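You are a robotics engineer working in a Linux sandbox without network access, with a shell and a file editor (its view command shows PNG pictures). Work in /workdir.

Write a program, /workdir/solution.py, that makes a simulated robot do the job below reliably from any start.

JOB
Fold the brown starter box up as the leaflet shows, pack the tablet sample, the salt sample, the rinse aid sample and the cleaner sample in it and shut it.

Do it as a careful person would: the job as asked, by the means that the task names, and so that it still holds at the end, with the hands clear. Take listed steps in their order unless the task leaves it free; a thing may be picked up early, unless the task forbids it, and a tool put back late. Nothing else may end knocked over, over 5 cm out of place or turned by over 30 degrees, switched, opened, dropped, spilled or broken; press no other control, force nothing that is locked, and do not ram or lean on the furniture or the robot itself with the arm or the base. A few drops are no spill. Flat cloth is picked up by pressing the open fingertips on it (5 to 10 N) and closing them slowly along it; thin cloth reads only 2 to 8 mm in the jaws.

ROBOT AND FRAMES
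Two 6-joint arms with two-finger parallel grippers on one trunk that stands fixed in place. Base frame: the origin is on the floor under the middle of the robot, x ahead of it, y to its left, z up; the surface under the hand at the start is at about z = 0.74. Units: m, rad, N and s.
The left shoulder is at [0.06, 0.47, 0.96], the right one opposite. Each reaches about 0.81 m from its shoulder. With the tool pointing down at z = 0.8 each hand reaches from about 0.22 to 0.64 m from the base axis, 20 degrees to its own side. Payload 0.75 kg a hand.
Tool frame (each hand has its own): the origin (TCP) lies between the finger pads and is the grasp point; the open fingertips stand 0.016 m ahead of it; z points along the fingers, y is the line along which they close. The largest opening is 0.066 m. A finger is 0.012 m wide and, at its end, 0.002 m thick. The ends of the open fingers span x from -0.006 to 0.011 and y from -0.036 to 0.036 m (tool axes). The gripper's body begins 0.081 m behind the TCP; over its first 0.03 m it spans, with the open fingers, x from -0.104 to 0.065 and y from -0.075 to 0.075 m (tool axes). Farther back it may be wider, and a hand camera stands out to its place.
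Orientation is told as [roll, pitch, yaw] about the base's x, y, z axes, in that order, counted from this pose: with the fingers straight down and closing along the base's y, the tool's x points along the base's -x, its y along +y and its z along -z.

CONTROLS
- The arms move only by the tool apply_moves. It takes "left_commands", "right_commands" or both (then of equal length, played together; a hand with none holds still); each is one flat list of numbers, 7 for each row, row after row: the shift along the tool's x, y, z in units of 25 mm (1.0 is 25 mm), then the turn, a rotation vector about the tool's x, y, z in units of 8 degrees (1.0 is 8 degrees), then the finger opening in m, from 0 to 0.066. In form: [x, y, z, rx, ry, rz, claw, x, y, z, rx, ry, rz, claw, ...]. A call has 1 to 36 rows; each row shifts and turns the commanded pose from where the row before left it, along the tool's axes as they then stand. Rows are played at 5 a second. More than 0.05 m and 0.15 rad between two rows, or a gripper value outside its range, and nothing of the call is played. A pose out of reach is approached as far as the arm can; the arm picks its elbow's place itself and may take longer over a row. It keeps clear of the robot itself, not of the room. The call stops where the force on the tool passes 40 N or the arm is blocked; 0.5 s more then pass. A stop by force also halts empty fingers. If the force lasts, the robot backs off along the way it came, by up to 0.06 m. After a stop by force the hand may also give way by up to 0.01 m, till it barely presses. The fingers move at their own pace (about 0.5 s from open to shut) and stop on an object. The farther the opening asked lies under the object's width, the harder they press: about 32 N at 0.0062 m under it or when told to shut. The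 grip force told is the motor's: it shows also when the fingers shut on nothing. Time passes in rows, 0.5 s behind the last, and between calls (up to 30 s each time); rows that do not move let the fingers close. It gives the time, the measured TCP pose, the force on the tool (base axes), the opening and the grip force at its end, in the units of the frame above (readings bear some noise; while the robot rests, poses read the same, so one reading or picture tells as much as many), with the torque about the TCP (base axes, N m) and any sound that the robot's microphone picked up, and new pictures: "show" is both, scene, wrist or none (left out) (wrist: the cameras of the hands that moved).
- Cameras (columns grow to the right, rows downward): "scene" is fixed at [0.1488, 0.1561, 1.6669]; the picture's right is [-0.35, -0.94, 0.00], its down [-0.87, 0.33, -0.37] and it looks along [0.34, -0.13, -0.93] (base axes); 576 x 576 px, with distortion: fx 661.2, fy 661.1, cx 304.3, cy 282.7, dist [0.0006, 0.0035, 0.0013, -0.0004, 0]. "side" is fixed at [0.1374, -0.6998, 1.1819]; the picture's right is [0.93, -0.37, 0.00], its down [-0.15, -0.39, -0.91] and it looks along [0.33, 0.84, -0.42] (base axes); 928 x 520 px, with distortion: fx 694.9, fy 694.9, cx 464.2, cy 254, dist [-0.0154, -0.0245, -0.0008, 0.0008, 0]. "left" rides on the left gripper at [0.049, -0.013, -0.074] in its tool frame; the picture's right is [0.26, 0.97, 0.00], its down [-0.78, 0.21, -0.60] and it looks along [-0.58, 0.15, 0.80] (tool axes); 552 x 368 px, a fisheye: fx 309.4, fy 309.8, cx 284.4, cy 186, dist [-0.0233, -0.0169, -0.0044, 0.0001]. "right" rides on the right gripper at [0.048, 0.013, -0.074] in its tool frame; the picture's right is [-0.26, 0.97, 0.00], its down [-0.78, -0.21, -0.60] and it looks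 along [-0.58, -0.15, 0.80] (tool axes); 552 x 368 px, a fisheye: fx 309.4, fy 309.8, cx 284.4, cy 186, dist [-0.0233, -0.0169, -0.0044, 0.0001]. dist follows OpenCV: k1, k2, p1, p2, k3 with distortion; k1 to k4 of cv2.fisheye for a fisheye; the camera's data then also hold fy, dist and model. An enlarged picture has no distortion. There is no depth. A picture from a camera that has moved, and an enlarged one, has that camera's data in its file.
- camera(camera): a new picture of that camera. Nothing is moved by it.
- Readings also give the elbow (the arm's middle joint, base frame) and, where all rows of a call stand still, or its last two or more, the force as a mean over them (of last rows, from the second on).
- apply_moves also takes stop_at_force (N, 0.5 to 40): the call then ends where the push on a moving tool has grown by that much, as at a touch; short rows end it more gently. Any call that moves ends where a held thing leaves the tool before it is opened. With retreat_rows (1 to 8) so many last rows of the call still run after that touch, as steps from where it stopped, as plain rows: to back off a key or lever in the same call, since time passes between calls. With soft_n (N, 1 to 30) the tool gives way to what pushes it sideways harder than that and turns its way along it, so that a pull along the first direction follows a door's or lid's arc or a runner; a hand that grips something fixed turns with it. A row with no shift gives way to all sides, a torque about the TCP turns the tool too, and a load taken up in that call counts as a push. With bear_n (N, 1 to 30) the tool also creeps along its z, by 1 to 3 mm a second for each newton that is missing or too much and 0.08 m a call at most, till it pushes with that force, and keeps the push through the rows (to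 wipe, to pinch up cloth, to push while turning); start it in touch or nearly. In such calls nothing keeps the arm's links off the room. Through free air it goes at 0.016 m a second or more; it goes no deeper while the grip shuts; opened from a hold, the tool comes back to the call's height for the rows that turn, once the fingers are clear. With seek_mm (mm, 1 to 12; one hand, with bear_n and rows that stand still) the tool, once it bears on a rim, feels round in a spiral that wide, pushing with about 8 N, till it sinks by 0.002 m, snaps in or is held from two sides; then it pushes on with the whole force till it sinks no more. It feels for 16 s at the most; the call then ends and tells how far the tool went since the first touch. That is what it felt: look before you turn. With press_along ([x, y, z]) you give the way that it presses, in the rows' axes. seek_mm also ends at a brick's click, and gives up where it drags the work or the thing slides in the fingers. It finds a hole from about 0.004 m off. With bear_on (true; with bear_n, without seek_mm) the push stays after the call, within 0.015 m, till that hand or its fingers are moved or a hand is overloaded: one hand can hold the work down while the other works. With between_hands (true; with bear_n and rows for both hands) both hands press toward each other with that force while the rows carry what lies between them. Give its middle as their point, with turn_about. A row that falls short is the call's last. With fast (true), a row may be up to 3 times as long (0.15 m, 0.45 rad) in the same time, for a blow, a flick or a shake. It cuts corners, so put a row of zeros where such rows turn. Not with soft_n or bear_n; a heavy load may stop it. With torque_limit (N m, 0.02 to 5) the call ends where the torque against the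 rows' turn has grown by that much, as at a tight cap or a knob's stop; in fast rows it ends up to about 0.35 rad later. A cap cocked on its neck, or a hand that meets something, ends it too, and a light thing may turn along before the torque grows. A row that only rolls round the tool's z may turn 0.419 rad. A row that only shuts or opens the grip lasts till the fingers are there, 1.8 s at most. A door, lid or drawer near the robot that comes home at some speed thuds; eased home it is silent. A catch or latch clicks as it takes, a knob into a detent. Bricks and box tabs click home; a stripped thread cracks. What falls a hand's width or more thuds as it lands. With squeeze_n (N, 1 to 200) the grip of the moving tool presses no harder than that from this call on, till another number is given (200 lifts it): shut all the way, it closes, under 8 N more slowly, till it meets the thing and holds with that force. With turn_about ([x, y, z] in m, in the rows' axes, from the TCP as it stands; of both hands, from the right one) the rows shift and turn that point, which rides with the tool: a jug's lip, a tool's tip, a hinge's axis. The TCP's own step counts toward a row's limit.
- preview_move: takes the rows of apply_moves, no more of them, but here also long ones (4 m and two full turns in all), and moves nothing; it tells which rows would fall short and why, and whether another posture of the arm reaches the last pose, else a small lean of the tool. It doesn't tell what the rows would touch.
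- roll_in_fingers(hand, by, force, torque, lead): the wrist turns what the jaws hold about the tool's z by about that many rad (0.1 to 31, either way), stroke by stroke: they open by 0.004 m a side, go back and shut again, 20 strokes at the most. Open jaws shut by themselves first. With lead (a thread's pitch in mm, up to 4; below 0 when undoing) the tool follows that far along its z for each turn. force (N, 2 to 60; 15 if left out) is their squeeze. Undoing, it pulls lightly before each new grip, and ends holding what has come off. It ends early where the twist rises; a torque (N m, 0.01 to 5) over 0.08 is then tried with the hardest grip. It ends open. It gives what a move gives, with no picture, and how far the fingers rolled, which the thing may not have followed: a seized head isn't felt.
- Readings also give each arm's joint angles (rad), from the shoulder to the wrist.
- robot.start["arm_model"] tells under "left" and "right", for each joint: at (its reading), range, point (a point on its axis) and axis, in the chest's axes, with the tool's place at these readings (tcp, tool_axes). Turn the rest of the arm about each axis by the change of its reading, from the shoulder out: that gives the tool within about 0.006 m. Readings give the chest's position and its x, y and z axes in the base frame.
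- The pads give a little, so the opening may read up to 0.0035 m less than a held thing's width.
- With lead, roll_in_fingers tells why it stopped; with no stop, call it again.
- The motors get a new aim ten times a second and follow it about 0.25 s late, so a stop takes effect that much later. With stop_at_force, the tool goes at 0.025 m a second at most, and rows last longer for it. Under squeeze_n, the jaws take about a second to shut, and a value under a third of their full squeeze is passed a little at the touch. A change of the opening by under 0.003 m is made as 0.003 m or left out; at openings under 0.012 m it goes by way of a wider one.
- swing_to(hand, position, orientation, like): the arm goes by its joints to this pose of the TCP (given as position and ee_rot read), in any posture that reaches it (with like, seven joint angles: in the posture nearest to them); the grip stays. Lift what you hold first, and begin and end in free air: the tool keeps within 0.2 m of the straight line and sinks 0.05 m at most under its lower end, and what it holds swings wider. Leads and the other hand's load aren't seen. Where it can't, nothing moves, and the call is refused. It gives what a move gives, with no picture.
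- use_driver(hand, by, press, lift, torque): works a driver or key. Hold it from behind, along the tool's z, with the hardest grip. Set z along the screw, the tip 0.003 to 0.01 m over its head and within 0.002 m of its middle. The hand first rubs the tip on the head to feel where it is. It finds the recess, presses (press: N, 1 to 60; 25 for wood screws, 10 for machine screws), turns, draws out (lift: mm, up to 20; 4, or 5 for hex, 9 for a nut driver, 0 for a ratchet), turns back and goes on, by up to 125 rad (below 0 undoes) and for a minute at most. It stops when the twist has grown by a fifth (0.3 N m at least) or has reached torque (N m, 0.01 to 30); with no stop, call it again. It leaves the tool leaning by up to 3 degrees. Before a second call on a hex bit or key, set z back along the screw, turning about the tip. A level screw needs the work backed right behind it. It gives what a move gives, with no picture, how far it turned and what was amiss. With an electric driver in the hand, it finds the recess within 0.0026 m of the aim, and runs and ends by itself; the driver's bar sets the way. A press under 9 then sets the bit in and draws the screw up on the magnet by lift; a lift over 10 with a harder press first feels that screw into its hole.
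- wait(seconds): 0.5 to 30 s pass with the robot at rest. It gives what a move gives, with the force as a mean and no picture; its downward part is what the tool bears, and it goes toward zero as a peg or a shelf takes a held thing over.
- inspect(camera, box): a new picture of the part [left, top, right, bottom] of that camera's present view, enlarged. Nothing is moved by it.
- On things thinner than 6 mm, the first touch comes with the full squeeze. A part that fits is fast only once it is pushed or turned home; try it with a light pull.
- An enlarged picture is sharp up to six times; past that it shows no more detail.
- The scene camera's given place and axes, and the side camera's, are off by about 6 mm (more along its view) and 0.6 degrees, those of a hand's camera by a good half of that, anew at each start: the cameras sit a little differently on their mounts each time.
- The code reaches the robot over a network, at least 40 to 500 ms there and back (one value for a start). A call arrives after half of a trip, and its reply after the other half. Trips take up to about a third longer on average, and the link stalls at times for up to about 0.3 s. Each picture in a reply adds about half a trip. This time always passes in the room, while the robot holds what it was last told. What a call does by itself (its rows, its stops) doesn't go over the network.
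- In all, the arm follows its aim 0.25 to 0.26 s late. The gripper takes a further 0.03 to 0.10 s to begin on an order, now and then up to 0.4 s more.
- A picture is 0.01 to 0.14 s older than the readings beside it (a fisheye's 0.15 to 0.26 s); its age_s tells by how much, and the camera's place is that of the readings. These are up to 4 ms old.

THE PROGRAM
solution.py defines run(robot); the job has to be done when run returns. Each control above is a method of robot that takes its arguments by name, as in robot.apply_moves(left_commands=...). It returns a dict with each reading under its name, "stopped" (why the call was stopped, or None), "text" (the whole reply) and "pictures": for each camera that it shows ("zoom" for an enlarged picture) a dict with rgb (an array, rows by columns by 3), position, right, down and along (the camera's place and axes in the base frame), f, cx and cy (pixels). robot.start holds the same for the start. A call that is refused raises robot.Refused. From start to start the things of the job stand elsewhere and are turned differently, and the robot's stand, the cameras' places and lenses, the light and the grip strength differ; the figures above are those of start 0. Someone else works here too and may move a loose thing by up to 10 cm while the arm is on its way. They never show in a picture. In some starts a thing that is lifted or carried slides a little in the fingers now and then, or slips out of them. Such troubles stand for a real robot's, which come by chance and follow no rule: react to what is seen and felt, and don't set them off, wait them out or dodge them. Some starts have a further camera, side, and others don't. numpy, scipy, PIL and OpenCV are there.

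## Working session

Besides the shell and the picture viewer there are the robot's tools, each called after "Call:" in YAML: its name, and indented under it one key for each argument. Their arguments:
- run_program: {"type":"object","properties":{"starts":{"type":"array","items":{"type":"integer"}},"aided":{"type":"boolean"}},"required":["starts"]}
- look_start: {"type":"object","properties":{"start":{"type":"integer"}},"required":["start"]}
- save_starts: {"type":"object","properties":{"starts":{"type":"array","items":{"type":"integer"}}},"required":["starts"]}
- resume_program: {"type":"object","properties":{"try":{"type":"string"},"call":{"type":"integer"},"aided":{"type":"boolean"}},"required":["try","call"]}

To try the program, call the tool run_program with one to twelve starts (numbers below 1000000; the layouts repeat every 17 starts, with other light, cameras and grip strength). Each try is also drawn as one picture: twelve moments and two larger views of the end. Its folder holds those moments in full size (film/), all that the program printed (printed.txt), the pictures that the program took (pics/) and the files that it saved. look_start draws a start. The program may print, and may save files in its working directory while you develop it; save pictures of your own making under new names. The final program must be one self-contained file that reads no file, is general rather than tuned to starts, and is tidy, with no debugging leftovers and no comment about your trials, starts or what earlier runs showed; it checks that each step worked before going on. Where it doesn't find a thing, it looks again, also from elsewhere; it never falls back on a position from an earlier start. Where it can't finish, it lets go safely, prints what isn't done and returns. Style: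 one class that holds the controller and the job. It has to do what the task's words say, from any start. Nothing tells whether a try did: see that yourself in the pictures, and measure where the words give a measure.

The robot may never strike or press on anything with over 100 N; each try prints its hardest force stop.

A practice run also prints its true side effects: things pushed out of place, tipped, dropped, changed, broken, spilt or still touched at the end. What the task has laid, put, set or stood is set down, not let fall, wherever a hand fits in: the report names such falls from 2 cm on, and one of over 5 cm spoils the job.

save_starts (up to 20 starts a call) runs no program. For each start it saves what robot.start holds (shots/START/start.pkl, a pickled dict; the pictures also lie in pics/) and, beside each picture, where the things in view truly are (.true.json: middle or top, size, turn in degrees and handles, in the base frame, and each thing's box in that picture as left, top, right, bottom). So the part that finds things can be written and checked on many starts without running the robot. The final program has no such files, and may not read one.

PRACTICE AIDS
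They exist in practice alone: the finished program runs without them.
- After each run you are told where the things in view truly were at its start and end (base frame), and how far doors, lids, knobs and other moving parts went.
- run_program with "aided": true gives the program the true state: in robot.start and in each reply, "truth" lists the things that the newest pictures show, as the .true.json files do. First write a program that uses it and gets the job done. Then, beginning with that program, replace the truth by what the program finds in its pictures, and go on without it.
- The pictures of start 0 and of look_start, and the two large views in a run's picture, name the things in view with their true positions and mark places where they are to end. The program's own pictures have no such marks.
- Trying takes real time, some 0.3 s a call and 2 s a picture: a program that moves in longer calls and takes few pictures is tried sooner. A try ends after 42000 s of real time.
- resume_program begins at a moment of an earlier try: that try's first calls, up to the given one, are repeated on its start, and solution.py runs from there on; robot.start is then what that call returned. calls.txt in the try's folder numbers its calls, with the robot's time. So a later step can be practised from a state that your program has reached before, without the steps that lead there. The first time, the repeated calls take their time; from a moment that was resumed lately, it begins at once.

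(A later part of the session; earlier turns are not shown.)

```bash
cd /workdir; cat src/25_plan.py src/35_things.py
```

```text
    def trace(self, hand, stops, finger=0, step=0.005, most=5.0, extra=FREE):
        """Lead a fingertip from stop to stop against a load; what it lags is made up by a push of at most so many N."""
        for point, tool, width, push in stops:
            self.glide(hand, point, tool, width, push + extra, step, finger)
            slope = self.tip_jacobian(hand, self.aim[hand])
            lag = point - self.tip(hand, finger, width=width)
            extra = extra + 0.7 * np.linalg.solve(slope / STIFFNESS @ slope.T, lag)
            extra = extra * min(1.0, most / (np.linalg.norm(extra) + 1e-9))
        return extra

    def come_down(self, hand, stop, finger=0):
        """Swing to above a stop and lower the fingertip to it."""
        point, tool, width, _ = stop
        above = np.r_[point[:2], max(point[2] + 0.03, TABLE + HOVER)]
        self.set_width(hand, width)
        self.swing(hand, self.posture(hand, above, tool, finger, width))
        self.glide(hand, point, tool, finger=finger, step=0.012)

    def withdraw(self, hand, way=FREE):
        """Ease the push, then leave by a shift and upward, and park."""
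        tool, width = self.chain(hand, self.aim[hand])[1], self.width[hand]
        here = self.tip(hand, 0, self.aim[hand], width)
        clear = here + way + UP * 0.004
        above = np.r_[clear[:2], max(clear[2] + 0.03, TABLE + HOVER)]
        track = [(self.aim[hand], width, self.push[hand] * share) for share in (0.5, 0.0)]
        track += self.line_track(hand, [(clear, tool, width, FREE), (above, tool, width, FREE)], 0.012, start=track[-1])
        self.play({hand: track})
        self.park(hand)

    def park(self, hand):
        if np.abs(self.aim[hand] - self.parked(hand)).max() > 0.01:
            self.swing(hand, self.parked(hand))

    def back_off(self):
        """Let go of whatever the hands hold or press, and take them out of the way."""
        for hand in sorted(HANDS, key=lambda hand: np.linalg.norm(self.push[hand])) * 2:
            try:
                if self.tip(hand)[2] < TABLE + 0.19:
                    self.set_width(hand, min(self.reply[hand + "_width"] + 0.012, OPEN))
                    self.withdraw(hand, -self.chain(hand, self.aim[hand])[1][:, 2] * 0.03)
                self.park(hand)
            except (Setback, self.robot.Refused):
                self.start_afresh(hand)

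    # ------------------------------------------------------------------ keeping clear

    @staticmethod
    def panel_grids():
        """Points all over each panel."""
        grids = {}
        for name, (_, _, _, corners, _) in PANELS.items():
            corners = np.array(corners, np.float32)
            spans = [np.linspace(low, high, 2 + int((high - low) / 8)) for low, high in zip(corners.min(0), corners.max(0))]
            grids[name] = np.array([(x, y, 0) for x in spans[0] for y in spans[1]
                                    if cv2.pointPolygonTest(corners, (float(x), float(y)), True) > -0.5]) * MM
        return grids

    def card_points(self, skip=()):
        """Points on those panels that stand up from the table."""
        points = np.vstack([shift + self.grids[name] @ axes.T
                            for name, (shift, axes) in self.panel_frames().items() if name not in skip])
        return points[points[:, 2] > TABLE + 0.007]

    def arm_points(self, hand, poses):
        """Points all over an arm in some poses of (joints, opening)."""
        shares = np.array([0.0, 0.25, 0.5])[:, None, None, None]
        points = np.vstack([(part[:, None] * shares + part * (1 - shares)).reshape(-1, 3)
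                            for q, width in poses for part in self.arm_parts(hand, q, width)[:-1]])
        return np.unique(np.round(points / 0.008), axis=0) * 0.008

    def gap(self, hand, q, width, points):
        """About how far a hand is from the nearest of some points."""
        tcp, tool, _, _ = self.chain(hand, q)
        local = (points - tcp) @ tool
        local = local[np.linalg.norm(local + [0, 0, 0.1], axis=1) < 0.16]
        if not len(local):
            return 0.04
        local[:, 1] = np.abs(local[:, 1])
        fingers = ((local - [0, width / 2, 0]) @ FINGER_FACES[:, :3].T + FINGER_FACES[:, 3]).max(1).min()
        blocks = np.maximum(HAND_BLOCKS[:, 0] - local[:, None], local[:, None] - HAND_BLOCKS[:, 1]).max(2).min()
        return min(fingers, blocks)

    def crowding(self, hand, q, width, card, arm):
        """By how many mm a hand lacks room from the table, the trunk, points on the card and points on the other arm."""
        tcp, tool, _, _ = self.chain(hand, q)
        body = tcp + np.vstack([part[4:] if len(part) > 8 else part for part in self.hand_parts(width)]) @ tool.T
        lacks = [TABLE + 0.012 - body[:, 2].min(),
                 0.008 + np.minimum(TRUNK_FRONT - body[:, 0], TRUNK_TOP - body[:, 2]).max(),
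                 0.006 - self.gap(hand, q, width, card), 0.022 - self.gap(hand, q, width, arm)]
        return np.maximum(lacks, 0) / MM

    @staticmethod
    def strain(q):
        """By how many degrees joints come too near their ends."""
        excess = np.maximum(np.maximum(EASY_LOW - q, q - EASY_HIGH), 0).sum() / DEG
        return excess + excess ** 2 / 10

    def rate(self, hand, options, card=None, arm=None):
        """Of options (cost, finger, stops), the one that the arm reaches best and with room to spare, and its poses."""
        card, arm = (np.zeros((0, 3)) if points is None else points for points in (card, arm))
        rated = []
        for cost, finger, stops in options:
            keys = [stops[i] for i in np.unique(np.linspace(0, len(stops) - 1, 5).round().astype(int))]
            poses = [(self.posture(hand, point, tool, finger, width), width) for point, tool, width, _ in keys]
            cost += np.abs(np.diff([q for q, _ in poses], axis=0)).max(initial=0) // 2.6 * 100
            rated.append((cost + max(self.strain(q) for q, _ in poses), finger, stops, poses))
        best = (np.inf,)
        for cost, finger, stops, poses in sorted(rated, key=lambda entry: entry[0]):
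            if cost >= best[0]:
                break
            lacks = np.max([self.crowding(hand, q, width, card, arm) for q, width in poses], 0)
            if cost + 2 * lacks.sum() < best[0]:
                best = cost + 2 * lacks.sum(), finger, stops, poses, lacks
        self.note_choice(hand, *best)
        return best[:4]

    def choose(self, hand, options, card=None, arm=None):
        cost, *choice = self.rate(hand, options, card, arm)
        if cost > 160:
            raise Setback(f"the {hand} hand has no good way there")
        return choice

    def note_choice(self, hand, cost, finger, stops, poses, lacks):
        pass

    def bearing(self, hand, point):
        """The heading from a shoulder to a point, in degrees."""
        return np.arctan2(*(point - SHOULDER[hand])[1::-1]) / DEG

    def hold_down(self, hand, spots, poses, force=13.0, widths=(OPEN, 0.035, 0.01), height=CARD):
        """Press the box on the table with both fingertips, clear of the other hand in the given poses."""
        options = []
        for cost, spot in spots:
            point = self.on_box(*spot, height)
            for veer in range(-90, 91, 15):
                for tilt in range(0, 46, 5):
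                    tool = attitude(self.bearing(hand, point) + veer, tilt)
                    corner = UP * abs(tool[2] @ [4.8, 0, 0.4]) * MM
                    options += [(cost + abs(veer) / 30 + abs(tilt - 20) / 10 + (OPEN - width) * 60, 0,
                                 [(point + corner, tool, width, FREE)]) for width in widths]
        card = self.obstacles(SAMPLES if height > CARD else ())
        _, stops, _ = self.choose(hand, options, card, self.arm_points(OTHER[hand], poses))
        point, tool, width, _ = stops[0]
        self.come_down(hand, (point + UP * 0.008, tool, width, FREE))
        self.settle(hand, 1.5 * MM)
        self.play({hand: [(self.posture(hand, point + UP * above, tool), width, -UP * force * share)
                          for above, share in ((0.004, 0), (0.001, 0), (0, 0.15), (0, 0.4), (0, 0.7), (0, 1))]})
        return point

    # ------------------------------------------------------------------ the samples and whatever else stands about

    @staticmethod
    def tints(view):
        """The log of red and of blue over green, counted from the grey of the room, and the brightness."""
        colour = cv2.GaussianBlur(np.asarray(view["rgb"], np.float32), (0, 0), 0.8) + 4
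        tint, bright = np.log(colour[..., ::2] / colour[..., 1:2]), colour.mean(-1)
        grey = (bright > 45) & (bright < 220) & (np.linalg.norm(tint - [0.02, -0.08], axis=-1) < 0.16)
        return (tint - np.median(np.vstack([tint[grey], [(0.02, -0.08)] * 500]), 0)).astype(np.float32), bright

    def on_level(self, view, pixel, height):
        """The point at a height above the table that a pixel shows."""
        eye, axes = self.camera_pose(view)
        ray = np.array([0.0, 0.0, 1.0])
        for _ in range(25):
            ray = unit(ray + np.r_[(pixel - self.lens(view, ray)) / view["f"] * 0.8, 0] * ray[2])
        ray = axes @ ray
        return eye + ray * (TABLE + height - eye[2]) / min(ray[2], -0.05)

    def floor_at(self, point):
        x, y, _ = self.in_box(np.r_[point[:2], TABLE])
        return CARD * MM * (abs(x) < 91 and -71 < y < 250)

    def block(self, place, size):
        """The corners of a sample at a place (x, y, yaw)."""
        return np.r_[place[:2], TABLE + self.floor_at(place)] + (CORNERS * size * MM) @ about_z(place[2]).T

    def fit_block(self, view, votes, middle, size):
        """The place at which a block's outline takes in the most votes, and how well it then covers them."""
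        def outline(place):
            mask = np.zeros(votes.shape, np.uint8)
            pixels = np.clip(self.project(view, self.block(place, size)), -2000, 2000)
            return cv2.fillConvexPoly(mask, cv2.convexHull(np.round(pixels * 16).astype(np.int32)), 1, shift=4)

        def loss(place):
            return -cv2.mean(votes, outline(place))[0]

        place = min((np.r_[middle[:2], yaw] for yaw in np.arange(0, 180, 15) * DEG), key=loss)
        for step in (4, 1.5):
            simplex = place + np.vstack([np.zeros(3), np.diag([MM, MM, 2 * DEG]) * step])
            place = minimize(loss, place, method="Nelder-Mead", options=dict(initial_simplex=simplex, maxfev=60)).x
        inside = outline(place) > 0
        around = cv2.distanceTransform((~inside).astype(np.uint8), cv2.DIST_L2, 3) < 0.35 * np.sqrt(inside.sum())
        return place, (votes[inside] > 0).sum() / max(1, (inside | around & (votes > 0)).sum())

    def blobs_of(self, view, colour):
        """Patches of a tint, at several depths of it: the middle, the area, how pale it is and each pixel's vote for it."""
        tint, bright = self.tints(view)
        along = tint @ unit(colour) / np.linalg.norm(colour)
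        across = np.abs(tint @ (unit(colour)[::-1] * [1, -1])) / np.linalg.norm(colour)
        hidden = self.hidden_by_arms(view) > 0
        for depth in (0.4, 0.52, 0.7):
            blobs = ((along > depth) & (across < 0.3 * along + 0.05) & (bright > 18) & ~hidden).astype(np.uint8)
            blobs = cv2.morphologyEx(blobs, cv2.MORPH_CLOSE, np.ones((3, 3), np.uint8))
            blobs = cv2.morphologyEx(blobs, cv2.MORPH_OPEN, np.ones((3, 3), np.uint8))
            _, labels, stats, middles = cv2.connectedComponentsWithStats(blobs)
            for label in np.flatnonzero(stats[1:, cv2.CC_STAT_AREA] > 60) + 1:
                hull = cv2.convexHull(cv2.findNonZero((labels == label).astype(np.uint8)))
                filled = cv2.fillConvexPoly(np.zeros_like(blobs), hull, 1) > 0
                lettering = filled & (bright > np.median(bright[labels == label]))
                votes = np.where(hidden, 0, np.where((blobs > 0) | lettering, 1, np.where(filled, -0.3, -1)))
                pale = max(0, 0.8 - np.percentile(along[labels == label], 70))
                yield middles[label], filled.sum(), pale, votes.astype(np.float32)

    def spot_sample(self, view, name, near=None, within=0.03):
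        """The best match in a view for a sample that lies flat or on its side: (quality, place, size)."""
        (length, width, height), colour, _ = SAMPLES[name]
        best = (0.0, None, None)
        for pixel, area, pale, votes in self.blobs_of(view, colour):
            middle = self.on_level(view, pixel, 0.012)
            outline = self.project(view, self.block(middle, (length, width, height))).astype(np.float32)
            if (0.3 < area / (cv2.contourArea(cv2.convexHull(outline)) + 1) < 2.2 and 0.2 < middle[0] < 0.85
                    and abs(middle[1]) < 0.5 and (near is None or np.linalg.norm(middle[:2] - near[:2]) < within)):
                for size, doubt in (((length, width, height), pale), ((length, height, width), pale + 0.08)):
                    if best[0] < 0.93 - doubt:
                        place, quality = self.fit_block(view, votes, middle, size)
                        best = max(best, (quality - doubt, place, size), key=lambda match: match[0])
        return best

    def map_clutter(self, view):
        """Points on all coloured or black things on the table, but for the box and the samples."""
        tint, bright = self.tints(view)
        area = dict(height=0.012, cell=0.004, x_range=(0.27, 0.76), y_range=(-0.46, 0.46))
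        colour, inside, x, y = self.table_map(view, np.linalg.norm(tint, axis=-1), **area)
        bright = self.table_map(view, bright, **area)[0]
        known = self.hidden_by_arms(view).astype(np.uint8)
        for shape in self.panel_corners() + [self.block(place, size) for place, size in self.samples.values()]:
            cv2.fillConvexPoly(known, cv2.convexHull(self.project(view, shape).round().astype(np.int32)), 1)
        inside &= self.table_map(view, cv2.dilate(known, np.ones((9, 9), np.uint8)), **area)[0] == 0
        things = inside & ((colour > 0.2) | (bright < 0.4 * np.median(bright[inside & (np.abs(y) < 0.25)])))
        things = cv2.morphologyEx(things.astype(np.uint8), cv2.MORPH_OPEN, np.ones((3, 3), np.uint8))
        rim = (things > cv2.erode(things, np.ones((3, 3), np.uint8))) & (x > 0.305)
        self.clutter = np.vstack([np.c_[x[rim], y[rim], np.full(rim.sum(), TABLE + z)] for z in (0.015, 0.04)])
```

```bash
cd /workdir; cat src/40_fold.py
```

```text
    # ------------------------------------------------------------------ folding

    def near(self):
        """The sign of the box's x on the side toward the robot."""
        return 1 if np.cos(self.yaw()) < 0 else -1

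    def front_hand(self):
        return "left" if self.near() > 0 else "right"

    def lid_hand(self):
        return OTHER[self.front_hand()]

    def angle(self, name):
        return self.estimate[SLOTS[name]][0] / DEG

    def crease(self, name, along):
        """A point on a panel's crease, with the level direction from the panel toward it."""
        _, pivot, axis, _, _ = PANELS[name]
        spot = np.where(np.array(axis) == 0, pivot, along)
        return self.on_box(*spot, CARD / 2), about_z(self.yaw()) @ np.array([-axis[1], axis[0], 0.0]) * -1

    def drag(self, goal, spots):
        """Slide the box to a place (x, y, yaw) with one shut fingertip of each hand."""
        start = self.estimate[SLOTS["box"]].copy()
        change = np.r_[goal[:2] - start[:2], wrap(goal[2] - start[2])]
        press, tools, poses = -UP * 5.0, {}, {hand: [(self.aim[hand], 0.0)] for hand in HANDS}

        def at(share, spot):
            x, y, yaw = start + change * share
            return np.array([x, y, TABLE]) + about_z(yaw) @ np.array([*spot, CARD + 0.5]) * MM

        for hand, spot in spots.items():
            options, card, arm = [], self.obstacles(), self.arm_points(OTHER[hand], poses[OTHER[hand]][:1])
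            for tilt in range(5, 46, 5):
                for roll in range(-90, 91, 45):
                    tool = attitude(self.bearing(hand, at(0.5, spot)), tilt, roll)
                    lacks = self.crowding(hand, self.posture(hand, at(0, spot), tool), 0.0, card, arm)
                    options.append((abs(tilt - 15) / 10 + abs(roll) / 45 + 2 * lacks.sum(), 0,
                                    [(at(share, spot), tool, 0.0, FREE) for share in (0, 1)]))
            _, stops, poses[hand] = self.choose(hand, options)
            point, tools[hand], _, _ = stops[0]
            self.come_down(hand, (point + UP * 0.008, tools[hand], 0.0, FREE))
            self.settle(hand, 1.5 * MM)
            self.play({hand: self.line_track(hand, [(point + UP * 0.002, tools[hand], 0.0, FREE),
                                                    (point, tools[hand], 0.0, press)], 0.003)})
        # The arms give by some millimetres before the card follows.
        offset = {hand: (self.tip(hand) - at(0, spot)) * [1, 1, 0] + unit(at(1, spot) - at(0, spot))
                  * min(0.008, np.linalg.norm(at(1, spot) - at(0, spot))) for hand, spot in spots.items()}
        count = 2 + int(max(np.linalg.norm(at(1, spot) - at(0, spot)) for spot in spots.values()) / 0.005)
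        self.play({hand: [(self.posture(hand, at(share, spot) + offset[hand], tools[hand]), 0.0, press)
                          for share in np.linspace(0, 1, count)[1:]] for hand, spot in spots.items()})
        for _ in range(3):
            miss = {hand: (at(1, spot) + offset[hand] - self.tip(hand)) * [1, 1, 0] for hand, spot in spots.items()}
            if max(np.linalg.norm(value) for value in miss.values()) < 0.003:
                break
            self.play({hand: self.line_track(hand, [(self.tip(hand, 0, self.aim[hand]) + miss[hand], tools[hand], 0.0,
                                                     press)], 0.003) for hand in spots})
        self.play({hand: self.line_track(hand, [(self.tip(hand), tools[hand], 0.0, press)], 0.004) for hand in spots})
        self.estimate[SLOTS["box"]] = start + change
        for hand in spots:
            self.withdraw(hand)

    def prying_stops(self, hand, hinge, edge, top):
        """The attitudes in which one fingertip can stand on the table at a flat edge and rise with it about a hinge."""
        inward, length, options = unit((hinge - edge) * [1, 1, 0]), np.linalg.norm((hinge - edge)[:2]), []
        for flip in (1, -1):
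            for tilt in (22, 16, 10):
                for lean in range(-40, 41, 4):
                    tool = straddling(inward, tilt, lean, flip)
                    foot = np.r_[hinge[:2], TABLE + abs(tool[2] @ [4.8, 0, 0.4]) * MM]
                    options.append((abs(tilt - 16) / 3 + abs(lean) / 12, -flip,
                                    [(foot + self.swept(inward, angle)[0] * length, tool, 0.05, FREE)
                                     for angle in (0, 1, 2, *np.arange(4, top + 1, 2))]))
        return self.rate(hand, options, self.obstacles(self.carried("front")))

    def pry(self, hand, hinge, edge, spots, top, force):
        """Break a crease of the flat card: butt an edge far from it against a fingertip, and lift that by friction."""
        other, inward = OTHER[hand], unit((hinge - edge) * [1, 1, 0])
        _, finger, stops, poses = self.prying_stops(hand, hinge, edge, top)
        start, tool, width, _ = stops[0]
        poses += [(q + 2 * force * self.tip_jacobian(hand, q).T @ inward / STIFFNESS, width) for q, _ in poses]
        shove = unit((self.hold_down(other, spots, poses, 12, (0.0,)) - start) * [1, 1, 0])
        self.come_down(hand, (start - inward * 0.005 + UP * 0.008, tool, width, FREE), finger)
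        self.settle(hand)
        held, press = self.aim[other], self.push[other]

        def both(rows):
            """Each row: the fingertip's place, and its push ahead and up. The holding hand pushes against it."""
            self.play({hand: [(self.posture(hand, point, tool, finger, width), width, shove * ahead + UP * up)
                              for point, ahead, up in rows],
                       other: [(held, 0.0, press - shove * ahead * 0.65) for _, ahead, _ in rows]})

        rows = [(start - inward * 0.004 + UP * height, 0, up) for height, up in ((0.004, 0), (0.001, 0), (0, -2), (0, -5))]
        rows += [(start, force * share, -5) for share in (0.2, 0.4, 0.6, 0.8, 1, 1, 1, 1, 1)]
        both(rows)
        both([(start, force, up) for up in (-4, -3, -2, -1, 0)])
        arc = [(point, force, force * (0.25 - (point - hinge)[2] / ((hinge - point) @ inward))) for point, _, _, _ in stops[1:]]
        both(arc)
        self.reply = self.robot.wait(seconds=2)
        self.note_step()
        both(arc[::-2][:-3] + [(arc[5][0], force * share, 0) for share in (0.7, 0.4, 0.1, 0)])
        self.withdraw(hand, -inward * 0.012)
        self.withdraw(other)

    def tilt_box(self, name, along, walls, top):
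        """Break a flat panel's crease: hold the panel down, take a side wall in the jaws and tilt the box about that crease."""
        hand, plans = self.front_hand(), []
        hinge, inward = self.crease(name, along)
        for wall in walls:
            grip = self.on_panel(wall, 114 if wall.endswith("+") else -114, -15 if name.startswith("side") else 15)
            options = []
            for flip in (1, -1):
                for lean in range(-44, 45, 4):
                    tool = straddling(self.crease(wall, 0)[1], 90 - self.angle(wall), lean, flip)
                    stops = []
                    for angle in np.linspace(0, top, 13):
                        swing = turn(np.cross(inward, UP) * angle * DEG)
                        stops.append((hinge + swing @ (grip - hinge) + UP * angle / top * 0.004, swing @ tool, 0.0, FREE))
                    options.append((abs(lean) / 12, 0, stops))
            plans.append((*self.rate(hand, options, self.obstacles([wall])), wall))
        _, _, stops, poses, wall = min(plans, key=lambda plan: plan[0])
        spot = self.in_box(hinge - inward * 0.008)[:2]
        self.hold_down(OTHER[hand], [(0, spot)], poses, 12, (0.0,))
        point, tool, _, _ = stops[0]
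        self.come_down(hand, (point - tool[:, 2] * 0.035, tool, 0.036, FREE))
        self.settle(hand)
        self.glide(hand, point)
        self.set_width(hand, 0.0, squeeze_n=200)
        self.doubtful = [wall, name]
        self.trace(hand, stops[2::2], most=1.0)
        self.reply = self.robot.wait(seconds=2)
        self.note_step()
        self.play({hand: self.line_track(hand, stops[-2:4:-1])})
        self.withdraw(OTHER[hand])
        self.play({hand: self.line_track(hand, stops[4::-1])})
        self.set_width(hand, 0.03)
        self.estimate[SLOTS[name]] = 0.6 * (top - 14) * DEG
        self.withdraw(hand, -tool[:, 2] * 0.035)

    @staticmethod
    def swept(inward, angle):
        """Along a panel that is folded by an angle, and the way that it moves on."""
        c, s = np.cos(angle * DEG), np.sin(angle * DEG)
        return UP * s - inward * c, UP * c + inward * s

    def lifting_stops(self, hinge, inward, edge, tool, width):
        """Stops at which the flat of the outer finger takes a raised edge along till its panel is steep."""
        reach = edge - hinge
        length, first = np.linalg.norm(reach), np.arctan2(reach[2], -reach @ inward) / DEG
        down = unit(tool[:, 2] - np.cross(inward, UP) * (np.cross(inward, UP) @ tool[:, 2]))
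        below = min(0.013, (edge[2] - TABLE - 0.002 - abs(tool[2] @ [0.0048, 0, 0.0004])) / -down[2])
        stops = [(edge + down * below - inward * 0.013, tool, width, FREE)]
        for angle in (first, *np.arange(first + 12, 65, 18), max(72, first + 5)):
            outward, forward = self.swept(inward, angle)
            bite = np.interp(angle, (20, 60), (4.5, 1.0))
            stops.append((hinge + outward * length + down * below, tool, width, forward * (angle > first) * 1.5 - outward * bite))
        return stops

    def fold_over(self, hand, name, along, edge, peak, spots, dwell=8.0, width=0.03):
        """Lift a cracked panel by its edge and press it far over, for it to stand up when it has sprung back."""
        hinge, inward = self.crease(name, along)
        radius, options = np.linalg.norm(edge - hinge) - 0.012, []
        for flip in (1, -1):
            for tilt in (28, 22, 16, 10):
                for lean in range(-40, 41, 4):
                    stops = self.lifting_stops(hinge, inward, edge, straddling(inward, tilt, lean, flip), width)
                    for angle in (*np.arange(95, peak - 5, 22), peak, peak):
                        outward, forward = self.swept(inward, angle)
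                        stops.append((hinge + outward * radius - forward * 0.003,
                                      straddling(inward, min(tilt, 15), lean, flip), width, forward * (0.04 + angle / 2000) / radius))
                    options.append(((28 - tilt) / 3 + abs(lean) / 12, -flip, stops))
        finger, stops, poses = self.choose(hand, options, self.obstacles(self.carried(name)))
        self.hold_down(OTHER[hand], spots, poses)
        self.come_down(hand, stops[0], finger)
        self.settle(hand)
        self.doubtful = [part for part in self.carried(name) if part != "inner"]
        self.glide(hand, *stops[1], 0.003, finger)
        self.trace(hand, stops[2:], finger, 0.004)
        self.reply = self.robot.wait(seconds=dwell)
        self.estimate[SLOTS[name]] = 0.6 * (peak - 12) * DEG
        self.withdraw(hand, UP * 0.025 - inward * 0.02)
        self.withdraw(OTHER[hand])

    def carried(self, name):
        """A panel and all that hang on it."""
        return [name] + [other for child in FOLDS if PANELS[child][0] == name for other in self.carried(child)]

    def on_panel(self, name, x, y):
        shift, axes = self.panel_frames()[name]
        return shift + axes @ [x * MM, y * MM, 0]

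    def fold_ear(self, hand, name, spots, peak=135, dwell=4.0):
        """Turn an ear far round into the box. It is pushed low down, lest its side wall give way instead."""
        sign, end = (1 if name.endswith("+") else -1), (-1 if name.startswith("ear") else 1)
        shift, axes = self.panel_frames()[PANELS[name][0]]
        outward, along = about_z(self.yaw()) @ [sign, 0, 0], about_z(self.yaw()) @ [0, end, 0]
        first, options = self.angle(name), []

        def stop(angle, way, flip, width, force):
            c, s = np.cos(angle * DEG), np.sin(angle * DEG)
            forward = axes @ [0, -end * s, c]
            point = shift + axes @ np.array([sign * 100, end * (68 + 44 * c), 44 * s]) * MM - forward * 0.002
            point[2] = TABLE + np.interp(angle, (first, peak), (19, 10)) * MM
            y = unit(np.cross(way, np.cross(UP, forward))) * flip
            return point, np.stack([np.cross(y, way), y, way], 1), width, forward * force

        for out in (6, 10, 14):
            for lean in (15, 20, 25, 30, 35):
                way = unit(-UP - outward * np.tan(out * DEG) - along * np.tan(lean * DEG))
                for flip in (1, -1):
                    stops = [stop(first - 16, way, flip, 0.04, 0), stop(first, way, flip, 0.025, 0.3)]
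                    stops += [stop(angle, way, flip, 0.016, 0.8) for angle in (*np.linspace(first, peak, 7)[1:], peak)]
                    finger = -1 if stops[1][1][:, 1] @ outward < 0 else 1
                    options.append((abs(out - 10) / 3 + abs(lean - 25) / 5, finger, stops))
        finger, stops, poses = self.choose(hand, options, self.obstacles([name, PANELS[name][0]]))
        self.hold_down(OTHER[hand], spots, poses)
        self.doubtful = self.carried(PANELS[name][0])
        self.come_down(hand, stops[0], finger)
        self.trace(hand, stops[1:], finger, most=3.0)
        self.estimate[SLOTS[name]] = 0.58 * peak * DEG
        self.reply = self.robot.wait(seconds=dwell)
        self.glide(hand, *stops[-4][:2], width=0.02, finger=finger)
        self.withdraw(hand, -stops[-4][1][:, 2] * 0.04)
        self.withdraw(OTHER[hand])

    def hold_wall(self, hand, places, poses):
        """Take a side wall between the jaws and hold it upright, leaning away from the other hand in the given poses."""
        plans, arm = [], self.arm_points(OTHER[hand], poses)
        for name in ("side+", "side-"):
            options = []
            for along in places:
                hinge, inward = self.crease(name, along)
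                top = hinge + self.swept(inward, (self.angle(name) + 90) / 2)[0] * 0.045
                for flip in (1, -1):
                    for lean in range(-48, 49, 4):
                        tool = straddling(inward, 0, lean, flip)
                        slant = -tool[1, 2] * SIDE[hand]
                        if slant > 0.3:
                            options.append((abs(slant - 0.55) * 20 + abs(along - places[0]) / 5, 0,
                                            [(point, tool, 0.036, FREE) for point in (top - UP * 0.016, hinge + UP * 0.029 - inward * 0.0025)]))
            plans.append(self.rate(hand, options, self.obstacles(self.carried(name)), arm))
        (point, tool, width, _), (upright, _, _, _) = min(plans, key=lambda plan: plan[0])[2]
        self.come_down(hand, (point + UP * 0.03, tool, width, FREE))
        self.settle(hand)
        self.glide(hand, point)
        self.set_width(hand, 0.0, squeeze_n=200)
        self.glide(hand, upright, step=0.002)
        self.glide(hand, upright, push=-UP * 9)

    def release_wall(self, hand):
        self.play({hand: [(self.aim[hand], 0.0, FREE), (self.aim[hand], 0.03, FREE), (self.aim[hand], 0.03, FREE)]})
        self.withdraw(hand)

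    def is_rolled(self, least):
        return self.angle("top") + self.angle("inner") > least

    def rolling_stops(self):
        """The inner finger's way over the front wall and down: y, z, tilt, opening, and its push ahead and up."""
        inward = self.crease("front", 0)[1]
        if self.is_rolled(70):
            # A rolled wall that has sprung back is first righted by the outer finger.
            first = min(self.angle("front"), 84)
            way = [(-29.5 - radius * np.cos(angle * DEG), 42 + max(5, radius * np.sin(angle * DEG)), 45, 60, 0, 0)
                   for radius, angle in zip((50, 38, 38, 38), (first - 18, *np.linspace(first - 4, 84, 3)))]
            way += [(-37, 56, 25, 45, 0.5, 0), (-39, 43, 14, 40, 0.5, -2), (-39, 35, 8, 39, 0, -3)]
        else:
            _, y, z = self.in_box(self.on_panel("inner", 0, -165.5))
            way = [(min(y - 20, -112), min(z - 12, 72), 28, 48, 0, 0), (-98, 74, 28, 48, 1, 0), (-78, 77, 28, 48, 1.5, 0),
                   (-62, 78, 28, 48, 2, 0), (-49, 72, 28, 52, 2, -1), (-41, 62, 25, 56, 1.5, -2),
                   (-38, 51, 20, 58, 0.5, -2.5), (-39, 43, 15, 58, 0.5, -3), (-39, 35, 10, 50, 0, -3)]
        way += [(-39, 27, 3, 39, 0, -3), (-40, 19, -5, 37, 0, -2), (-42, 13, -12, 37, 0, -1)]
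        options = [(abs(lean) / 12, flip,
                    [(self.on_box(0, y, z), straddling(inward, tilt, lean, flip), width * MM, inward * on + UP * up)
                     for y, z, tilt, width, on, up in way]) for flip in (1, -1) for lean in range(-18, 19, 6)]
        return self.choose(self.front_hand(), options, self.obstacles(self.carried("front")))

    def roll_front(self):
        """Roll the wall top and the inner wall over the ears, squeeze the tabs over their slots and press them home.

        A side wall is held upright: it stops the front wall from leaning in and swinging the ears into the way."""
        hand, inward = self.front_hand(), self.crease("front", 0)[1]
        finger, stops, poses = self.rolling_stops()
        self.hold_wall(OTHER[hand], (15, 25), poses)
        self.doubtful = ["side+", "side-", "rear+", "rear-", "front", "top", "inner", "ear+", "ear-"]
        self.come_down(hand, stops[0], finger)
        self.play({hand: [(self.aim[hand], stops[0][2], FREE)]}, squeeze_n=200)
        self.trace(hand, stops[1:], finger)

        def clamp(tilt, order):
            tool = turn(np.cross(inward, UP) * (tilt + 12) * DEG) @ stops[-1][1]
            point = self.on_box(0, -73, 47) + straddling(inward, tilt, 0, 1)[:, 2] * 0.032
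            goal = self.posture(hand, point, tool, -finger, max(order, 0.011))
            self.play({hand: [(q, order, FREE) for q in np.linspace(self.aim[hand], goal, 4)[[1, 2, 3, 3, 3]]]})
            return tool

        # The squeeze takes the tabs over their slots; tilting the shut jaws then drags the inner wall down.
        upright = [clamp(*setting) for setting in ((-12, 0.03), (-6, 0.025), (1, 0), (1, 0))][-1]
        wall = self.tip(hand) * [1, 1, 0] + UP * TABLE - inward * 0.001
        for tilt in (-6, -12, -16, -20):
            if self.clicks < 2:
                clamp(tilt, 0)
                self.note_clamp(hand, tilt)
        self.set_width(hand, 0.03)
        self.play({hand: self.line_track(hand, [(wall + UP * height, upright, 0.03, FREE) for height in (0.025, 0.06)])})
        if self.clicks < 2:
            self.set_width(hand, 0.0)
            self.settle(hand)
            self.glide(hand, wall + UP * 0.05, step=0.003)
            for force in (6, 12, 18, 24):
                if self.clicks < 2:
                    self.play({hand: [(self.aim[hand], 0.0, -UP * force)] * 3})
        if self.clicks >= 2:
            self.doubtful = ["side+", "side-", "rear+", "rear-"]
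        for name, angle in (("side+", 89), ("side-", 89), ("ear+", 90), ("ear-", 90), ("front", 90), ("top", 80), ("inner", 99)):
            self.estimate[SLOTS[name]] = angle * DEG
        self.withdraw(hand)
        self.release_wall(OTHER[hand])

    def note_clamp(self, hand, tilt):
        pass

    # ------------------------------------------------------------------ the lid

    def raise_back(self, top):
        """Lift the lid by a wing, which turns between the pads, till the back wall's crease has given way."""
        hand, options, kept = self.lid_hand(), [], self.estimate.copy()
        for name, sign in (("wing+", 1), ("wing-", -1)):
            path, self.estimate = [], kept.copy()
            for angle in np.linspace(self.angle("back"), top, 8):
                self.estimate[SLOTS["back"]], self.estimate[SLOTS["lid"]] = angle * DEG, 0.2 * angle * DEG
                axes = self.panel_frames()[name][1]
                path.append((self.on_panel(name, sign * 103, 170), axes[:, 0] * -sign, axes[:, 1], axes[:, 2], angle))
            for flip in (1, -1):
                for slip in (0.8, 0.9, 1.0):
                    stops = []
                    for point, root, along, normal, angle in path:
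                        lean = (10 + slip * angle) * DEG
                        way = root * np.cos(lean) - along * np.sin(lean)
                        stops.append((point, np.stack([np.cross(normal * flip, way), normal * flip, way], 1), 0.0, along * 1.0))
                    options.append((abs(slip - 0.8) * 10, 0, stops))
        self.estimate = kept
        _, stops, poses = self.choose(hand, options)
        # The full tray is held down by a light press on a sample, as near to where it is lifted as there is room.
        height, lifted = min(size[2] for _, size in self.samples.values()), self.in_box(stops[-1][0])
        spots = [self.in_box(np.r_[place[:2], TABLE] + about_z(place[2])[:, 0] * shift)[:2]
                 for place, size in self.samples.values() for shift in (-0.014, 0, 0.014) if size[2] == height]
        spots = [((lifted[1] - y) / 8 + abs(lifted[0] - x) / 20, (x, y)) for x, y in spots]
        self.estimate[SLOTS["back"]], self.estimate[SLOTS["lid"]] = top * DEG, 0.3 * top * DEG
        try:
            self.hold_down(OTHER[hand], spots, poses, 10, (0.012,), CARD + height)
        finally:
            self.estimate = kept
        self.doubtful = ["back", "lid"]
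        point, tool, _, _ = stops[0]
        self.come_down(hand, (point - tool[:, 2] * 0.03, tool, 0.04, FREE))
        self.settle(hand)
        self.glide(hand, point)
        self.set_width(hand, 0.0, squeeze_n=8)
        self.trace(hand, stops[1:], most=2.0)
        self.reply = self.robot.wait(seconds=4)
        self.trace(hand, [(point, tool, width, FREE) for point, tool, width, _ in stops[-2:-4:-1]], most=1.0)
        self.set_width(hand, 0.04)
        self.withdraw(hand, -stops[-3][1][:, 2] * 0.04)
        self.estimate[SLOTS["back"]], self.estimate[SLOTS["lid"]] = 0.4 * top * DEG, 4 * DEG
        self.withdraw(OTHER[hand])

    def on_lid(self, angle, radius, height):
        """A point (mm) beside the lid, when the back wall is upright and the lid folded by an angle; and the way it shuts."""
        hinge, inward = self.crease("back", 0)
        outward, forward = self.swept(inward, 90 + angle)
        return hinge + UP * 0.045 + (outward * radius - forward * height) * MM, forward

    def lowering_stops(self):
        """One finger pushes the back wall up and the lid far over; the other finger ends behind the back wall."""
        hinge, inward = self.crease("back", 0)
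        reach = self.on_panel("lid", 0, 249.5) - hinge
        first = np.arctan2(reach[2], -reach @ inward) / DEG
        options = []
        for flip in (1, -1):
            for lean in range(-24, 25, 6):
                tool = straddling(inward, 48, lean, flip)
                ramp = (inward * np.sin(20 * DEG) - UP * np.cos(20 * DEG)) * 0.028 - inward * 0.003
                stops = [(hinge + reach + ramp - inward * back, tool, 0.02, FREE) for back in (0.025, 0.005)]
                for angle in np.linspace(first, 66, 4)[1:]:
                    outward, forward = self.swept(inward, angle)
                    stops.append((hinge + outward * 0.177 + ramp, tool, 0.02, forward * 0.4 - outward * 0.5))
                outward, forward = self.swept(inward, 82)
                stops.append((hinge + outward * 0.14 - forward * 0.003, tool, 0.03, forward * 0.5))
                for angle, radius in ((10, 82), (22, 64), (35, 54), (47, 48), (57, 48), (64, 48), (64, 48)):
                    point, forward = self.on_lid(angle, radius, 2.5)
                    stops.append((point, straddling(inward, 44, lean, flip), 0.057, forward * 70 / radius))
                options.append((abs(lean) / 8, flip, stops))
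        return self.choose(self.lid_hand(), options)

    def tucking_stops(self, arm):
        """From the top of the front wall round the flap; then one finger on the lid and one bending the flap in."""
        inward = self.crease("front", 0)[1]
        round_flap = [(-67, 48, 55, 0), (-72, 54, 55, 0), (-100, 62, 50, 0), (-95, 125, 35, 0), (-40, 150, 15, 40)]
        tuck = [(48, 25, 66, 0), (62, 25, 66, 0), (67, 25, 66, 0), (67, 32, 50, 0.6), (67, 40, 38, 1.4), (72, 40, 38, 1.4),
                (77.5, 40, 38, 1.4), (78.5, 28, 46, 0), (80, 15, 60, 0), (85, 12, 62, 0), (90, 10, 62, 0)]
        options = []
        for flip in (1, -1):
            for lean in range(-24, 25, 6):
                stops = [(self.on_box(0, y, z), straddling(inward, tilt, lean, flip), width * MM, FREE)
                         for y, z, tilt, width in round_flap]
                for angle, tilt, width, squeeze in tuck:
                    point, forward = self.on_lid(angle, 98, 2)
                    stops.append((point, straddling(inward, tilt - 90 + max(angle, 67), lean, flip), width * MM,
                                  forward * 0.6 * (angle > 62) + inward * squeeze))
                options.append((abs(lean) / 6, flip, stops))
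        return self.choose(self.front_hand(), options, None, arm)

    def shut_lid(self):
        """Fold the lid down, tuck the springy flap in behind the front wall, and press the lid home."""
        front, rear, inward = self.front_hand(), self.lid_hand(), self.crease("front", 0)[1]
        pusher, lowering, poses = self.lowering_stops()
        finger, stops, _ = self.tucking_stops(self.arm_points(rear, poses[-1:]))
        point, tool, _, _ = stops[0]
        self.come_down(front, (point + UP * 0.008, tool, 0.0, FREE))
        self.settle(front)
        self.play({front: self.line_track(front, [(point + UP * 0.001, tool, 0.0, FREE), (point, tool, 0.0, -UP * 2),
                                                  (point, tool, 0.0, -UP * 5)], 0.003)})
        self.doubtful = ["back", "lid"]
        self.come_down(rear, lowering[0], pusher)
        self.trace(rear, lowering[1:], pusher, most=2.0)
        self.play({front: self.line_track(front, stops[:2], 0.002, finger)})
        self.note_step()
        self.play({front: self.line_track(front, stops[2:6], 0.012, finger)})
        self.settle(front)
        self.note_step()
        self.note_lid()
        self.trace(front, stops[6:], finger, 0.004, most=2.5)
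        for name, angle in (("back", 88), ("lid", 92), ("flap", 86), ("rear+", 89), ("rear-", 89), ("wing+", 92), ("wing-", 92)):
            self.estimate[SLOTS[name]] = angle * DEG
        self.reply = self.robot.wait(seconds=8)
        self.withdraw(rear, UP * 0.01 + inward * 0.015)
        self.withdraw(front)

    def note_step(self):
        pass

    def note_lid(self):
        pass
```

```bash
cd /workdir; sed -n 1,260p src/30_vision.py
```

```text
    # ------------------------------------------------------------------ cameras

    @staticmethod
    def given_camera(picture):
        left, _, right = np.linalg.svd(np.stack([picture["right"], picture["down"], picture["along"]], 1))
        return np.array(picture["position"], float), left @ right

    @staticmethod
    def lens(picture, points):
        """Pixels of points given in the camera's axes."""
        x, y, z = points[..., 0], points[..., 1], points[..., 2]
        if picture.get("model") == "fisheye":
            radius = np.hypot(x, y) + 1e-12
            angle = np.minimum(np.arctan2(radius, z), 1.4)
            scale = angle * np.polyval(np.r_[picture["dist"][::-1], 1], angle ** 2) / radius
            a, b = x * scale, y * scale
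        else:
            a, b = x / z, y / z
            if picture.get("model") == "radial":
                k1, k2, p1, p2, k3 = picture["dist"]
                r2 = a * a + b * b
                scale = 1 + r2 * (k1 + r2 * (k2 + r2 * k3))
                a, b = (a * scale + 2 * p1 * a * b + p2 * (r2 + 2 * a * a),
                        b * scale + p1 * (r2 + 2 * b * b) + 2 * p2 * a * b)
        return np.stack([picture["cx"] + picture["f"] * a, picture["cy"] + picture.get("fy", picture["f"]) * b], -1)

    def wrist_mount(self, hand, estimate):
        place, axes = self.mount[hand]
        values = estimate[SLOTS[hand]]
        return place + values[6:9], turn(values[9:12]) @ axes

    def camera_pose(self, view, estimate=None):
        estimate = self.estimate if estimate is None else estimate
        name = view["camera"]
        values = estimate[SLOTS[name]]
        if name == "scene":
            place, axes = self.given_camera(self.scene_camera)
            return place + values[:3], turn(values[3:]) @ axes
        tcp, tool, _, _ = self.chain(name, view["joints"][name] + values[:6])
        place, axes = self.wrist_mount(name, estimate)
        return tcp + tool @ place, tool @ axes

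    def project(self, view, points, estimate=None):
        place, axes = self.camera_pose(view, estimate)
        return self.lens(view, (points - place) @ axes)

    def as_view(self, camera, picture):
        """A picture together with the arms' readings, and the maps that edges are sought in."""
        view = dict(picture, camera=camera)
        view["joints"] = {hand: self.read_joints(hand) for hand in HANDS}
        view["widths"] = {hand: self.reply[hand + "_width"] for hand in HANDS}
        colour = cv2.GaussianBlur(np.asarray(picture["rgb"], np.float32), (0, 0), 0.7)
        view["brown"] = (colour[..., 0] - colour[..., 2]) / (colour.sum(-1) + 60)
        view["light"] = np.log(colour.mean(-1) + 12)
        view["dark"] = cv2.GaussianBlur(cv2.morphologyEx(view["light"], cv2.MORPH_BLACKHAT, np.ones((7, 7), np.uint8)), (0, 0), 1)
        return view

    def look(self, camera, point=None, size=None):
        """A new view; of the scene camera, with a point, enlarged to the square of that size around it."""
        if point is None:
            return self.as_view(camera, self.robot.camera(camera=camera)["pictures"][camera])
        whole = dict(self.scene_camera, camera="scene")
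        height, width = whole["rgb"].shape[:2]
        u, v = self.project(whole, np.asarray(point))
        half = min(size / 2 * whole["f"] / np.linalg.norm(point - whole["position"]), min(width, height) / 2)
        u, v = np.clip(u, half, width - half), np.clip(v, half, height - half)
        box = [int(u - half), int(v - half), int(u + half), int(v + half)]
        return self.as_view("scene", self.robot.inspect(camera="scene", box=box)["pictures"]["zoom"])

    @staticmethod
    def sample(image, pixels):
        pixels = pixels.astype(np.float32)
        return cv2.remap(image, pixels[..., 0], pixels[..., 1], cv2.INTER_LINEAR, borderMode=cv2.BORDER_REPLICATE)

    def hidden_by_arms(self, view):
        """The pixels that the robot's own arms may cover."""
        mask = np.zeros(view["brown"].shape, np.uint8)
        place, axes = self.camera_pose(view)
        for hand in HANDS:
            q = view["joints"][hand] + self.estimate[SLOTS[hand]][:6]
            parts = self.arm_parts(hand, q, view["widths"][hand])
            if hand == view["camera"]:
                parts = [piece for finger in parts[:2] for piece in (finger[:8], finger[4:])]
            for part in parts:
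                local = (np.vstack([part, ((part[:, None] + part) / 2).reshape(-1, 3)]) - place) @ axes
                local = local[local[:, 2] > 0.004]
                if len(local) > 2:
                    pixels = np.clip(self.lens(view, local), -4000, 4000).astype(np.int32)
                    cv2.fillConvexPoly(mask, cv2.convexHull(pixels), 1)
        mask = cv2.dilate(mask, np.ones((7, 7), np.uint8))
        mask[:3], mask[-3:], mask[:, :3], mask[:, -3:] = 1, 1, 1, 1
        if view.get("model") == "fisheye":
            v, u = np.indices(mask.shape)
            mask[np.hypot(u - view["cx"], v - view["cy"]) > 0.95 * view["f"]] = 1
        return mask.astype(np.float32)

    # ------------------------------------------------------------------ the box as a model

    @staticmethod
    def card_rims():
        """Points round each panel: its number, the point, the outward direction, and whether the edge is a cut."""
        rows = []
        for owner, (_, _, _, corners, cuts) in enumerate(PANELS.values()):
            corners = np.c_[corners, np.zeros(len(corners))] * MM
            for number, (a, b) in enumerate(zip(corners, np.roll(corners, -1, 0))):
                outward = unit(np.cross(b - a, UP))
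                outward *= np.sign(outward @ ((a + b) / 2 - corners.mean(0)))
                count = max(1, int(np.linalg.norm(b - a) / 0.005))
                rows += [(owner, a + (b - a) * (k + 0.5) / count, outward, f"{number:x}" in cuts) for k in range(count)]
        return [np.array(column) for column in zip(*rows)]

    @staticmethod
    def card_slabs():
        """Each panel as ten planes that bound it."""
        faces = [(0, 0, side, -CARD * MM / 2) for side in (1, -1) * 3]
        return np.array([np.vstack([np.insert(ConvexHull(np.array(corners) * MM).equations, 2, 0, axis=1), faces])[:10]
                         for _, _, _, corners, _ in PANELS.values()])

    def panel_frames(self, estimate=None):
        """For each panel, the shift and the turn that take its flat coordinates into the room."""
        estimate = self.estimate if estimate is None else estimate
        x, y, yaw = estimate[SLOTS["box"]]
        frames = {"base": (np.array([x, y, TABLE + CARD * MM / 2]), about_z(yaw))}
        for name in FOLDS:
            parent, pivot, axis, _, _ = PANELS[name]
            pivot = np.array([*pivot, 0]) * MM
            fold = turn(np.array([*axis, 0]) * estimate[SLOTS[name]][0])
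            shift, axes = frames[parent]
            frames[name] = shift + axes @ (pivot - fold @ pivot), axes @ fold
        return frames

    def on_box(self, x, y, z):
        """A point given in mm in the box's axes, z counted from the table."""
        place = self.estimate[SLOTS["box"]]
        return np.array([place[0], place[1], TABLE]) + about_z(place[2]) @ np.array([x, y, z]) * MM

    def in_box(self, point):
        place = self.estimate[SLOTS["box"]]
        return (point - [place[0], place[1], TABLE]) @ about_z(place[2]) / MM

    def yaw(self):
        return self.estimate[SLOTS["box"]][2]

    def panel_corners(self, estimate=None):
        return [shift + np.array(PANELS[name][3]) * MM @ axes[:, :2].T for name, (shift, axes) in self.panel_frames(estimate).items()]

    def stacked_frames(self, estimate):
        return [np.array(column) for column in zip(*self.panel_frames(estimate).values())]

    def cast(self, eye, rays, shifts, axes):
        """For each ray from the eye, the first panel that it meets and how far off that is."""
        normals = np.einsum("pij,pkj->kpi", axes, self.slabs[..., :3])
        heights = np.einsum("kpi,pi->kp", normals, eye - shifts) + self.slabs[..., 3].T
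        slopes = normals.astype(np.float32) @ rays.T.astype(np.float32)
        slopes[slopes == 0] = 1e-9
        depths = -heights.astype(np.float32)[..., None] / slopes
        entry, leave = np.where(slopes < 0, depths, 0).max(0), np.where(slopes < 0, np.inf, depths).min(0)
        entry[entry >= leave] = np.inf
        return entry.argmin(0), entry.min(0)

    def image_normals(self, view, local, along, outward):
        """Of edge points in the camera's axes: pixels, outward normals, and pixels per mm across and along the edge."""
        pixels = self.lens(view, local)
        tangent = (self.lens(view, local + along * 1e-4) - pixels) / 0.1
        normals = unit(tangent)[:, ::-1] * [1, -1]
        across = ((self.lens(view, local + outward * 1e-4) - pixels) * normals).sum(1) / 0.1
        return pixels, normals * np.sign(across)[:, None], np.abs(across), np.linalg.norm(tangent, axis=1)

    def visible_edges(self, view, estimate=None):
        """The rim points that a view should show, each with how it should look there.

        Tells their rows, kinds and weights, their pixels and normals, and how far out along these the edge lies."""
        owner, flat, outward, cut = self.rims
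        eye, camera = self.camera_pose(view, estimate)
        shifts, axes = self.stacked_frames(estimate)
        spots = shifts[owner] + np.einsum("nij,nj->ni", axes[owner], flat)
        out, face = np.einsum("nij,nj->ni", axes[owner], outward), axes[owner, :, 2]
        distance, ray, along = np.linalg.norm(spots - eye, axis=1), unit(spots - eye), np.cross(face, out)
        across = unit(np.cross(ray, along))
        across *= np.where((across * out).sum(1) < 0, -1, 1)[:, None]
        half = np.abs((across * face).sum(1)) * CARD / 2
        beyond = np.vstack([spots + across * (half[:, None] + margin) * MM for margin in (0.15, 2.5)])
        hit, depth = self.cast(eye, unit(beyond - eye), shifts, axes)
        own, gap = np.split(depth, 2) - distance
        local = (spots - eye) @ camera
        pixels, normals, scale, length = self.image_normals(view, local, along @ camera, across @ camera)
        seen = (np.minimum(own, gap) > -0.006) & (local[:, 2] > 0.02) & (self.sample(view["hidden"], pixels[None])[0] == 0)
        mine, theirs = (side * -np.sign((side * ray).sum(1))[:, None] for side in (face, axes[hit[len(owner):], :, 2]))
        backed, bent = np.isfinite(gap), (mine * theirs).sum(1) < 0.82
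        seen &= backed | np.isinf(own)
        band = cut & (-(out * ray).sum(1) * CARD * scale > 1.2) & (backed & (gap > 0.006) | (np.abs(outward[:, 0]) > 0.4))
        valley = backed & bent & ~cut & (np.abs(gap) < 0.008) & ((theirs * out).sum(1) < 0)
        rows = [np.flatnonzero(seen & test) for test in (~backed, band | valley, backed & bent & ~band & ~valley)]
        kinds, rows = np.repeat([OUTLINE, DARK_LINE, SHADING], [len(part) for part in rows]), np.concatenate(rows)
        weights = np.minimum(1, length[rows]) * TRUST[kinds] * np.where((backed & ~cut)[rows], 0.4, 1)
        return rows, kinds, weights, pixels[rows], normals[rows], (half * scale)[rows] * (kinds != DARK_LINE)

    def edge_strength(self, view, kinds, pixels, normals):
        """How much the picture looks like an edge of each kind at rows of pixels; about 1 for a plain one."""
        def at(image, offset):
            return self.sample(view[image], pixels + normals[:, None] * offset)

        return np.choose(kinds[:, None], [(at("brown", -1.5) - at("brown", 1.5)) / 0.06,
                                          (at("dark", 0) - (at("dark", -3) + at("dark", 3)) / 2) / 0.06,
                                          np.abs(at("light", -1.5) - at("light", 1.5)) / 0.2])

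    def seek_edges(self, view, kinds, pixels, normals, reach):
        """Along each normal, the strongest edge of its kind within reach; tells where, and whether there is one."""
        steps = np.arange(-reach - 1, reach + 1.1, 0.5)
        line = pixels[:, None] + normals[:, None] * steps[:, None]
        strength = cv2.GaussianBlur(self.edge_strength(view, kinds, line, normals), (5, 1), 1.0)
        strength[self.sample(view["hidden"], line) > 0] = 0
        peak = np.zeros(strength.shape, bool)
        peak[:, 1:-1] = (strength[:, 1:-1] >= strength[:, :-2]) & (strength[:, 1:-1] > strength[:, 2:])
        best = np.argmax(strength * peak / (1 + (steps / reach) ** 2), 1).clip(1, len(steps) - 2)
        a, b, c = (strength[np.arange(len(best)), best + k] for k in (-1, 0, 1))
        offset = steps[best] + 0.25 * np.clip((a - c) / np.minimum(a + c - 2 * b, -1e-9), -1, 1)
        return pixels + normals * offset[:, None], b > 0.35

    def match_card(self, view, reach, panels):
        """Pair the visible edges of some panels with edges in the picture; if they may be far off, the outline alone."""
        edges = self.visible_edges(view)
        chosen = np.isin(np.array(list(PANELS))[self.rims[0][edges[0]]], panels) & ((edges[1] == OUTLINE) | (reach < 5))
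        if not chosen.any():
            return None
        rows, kinds, weights, pixels, normals, offsets = (column[chosen] for column in edges)
        targets, found = self.seek_edges(view, kinds, pixels + normals * offsets[:, None], normals, reach)
        owner, flat = self.rims[0][rows], self.rims[1][rows]

        def misses(estimate):
            shifts, axes = self.stacked_frames(estimate)
            spots = shifts[owner] + np.einsum("nij,nj->ni", axes[owner], flat)
            return ((self.project(view, spots, estimate) - targets) * normals).sum(1) + offsets

        return dict(misses=misses, found=found, weights=weights, view=view, targets=targets, kinds=kinds, rows=rows)

    def match_fingers(self, view, reach):
        """Pair the outlines of a hand's own fingertips with the picture: this ties its camera to them."""
        hand = view["camera"]
        points, along = [], []
        for side in (-1, 1):
            for a, b in np.array(FINGER_OUTLINE) * MM:
                for share in np.linspace(0.15, 0.9, 6):
                    points.append((a + (b - a) * share + [0, view["widths"][hand] / 2, 0]) * [1, side, 1])
                    along.append(unit(b - a) * [1, side, 1])
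        points, along = np.array(points), np.array(along)
        place, axes = self.wrist_mount(hand, self.estimate)
        inside = np.array([1.0, 36.5, 5.0]) * MM * np.c_[np.ones(36), np.sign(points[:, 1]), np.ones(36)]
        pixels, normals, _, _ = self.image_normals(view, (points - place) @ axes, along @ axes, (points - inside) @ axes)
        shadow = dict(view, brown=view["light"] * -0.17, hidden=view["hidden"] * 0)
        targets, found = self.seek_edges(shadow, np.full(36, OUTLINE), pixels, normals, min(reach, 25))

        def misses(estimate):
            place, axes = self.wrist_mount(hand, estimate)
            return ((self.lens(view, (points - place) @ axes) - targets) * normals).sum(1)

        return dict(misses=misses, found=found, weights=np.full(36, 0.4), view=view, targets=targets)

    def refine(self, views, free, reaches, prior=None, spread=None, panels=tuple(PANELS), fingers=False):
        """Move the free unknowns till the model's edges lie on those in the views; returns the last pairing."""
```

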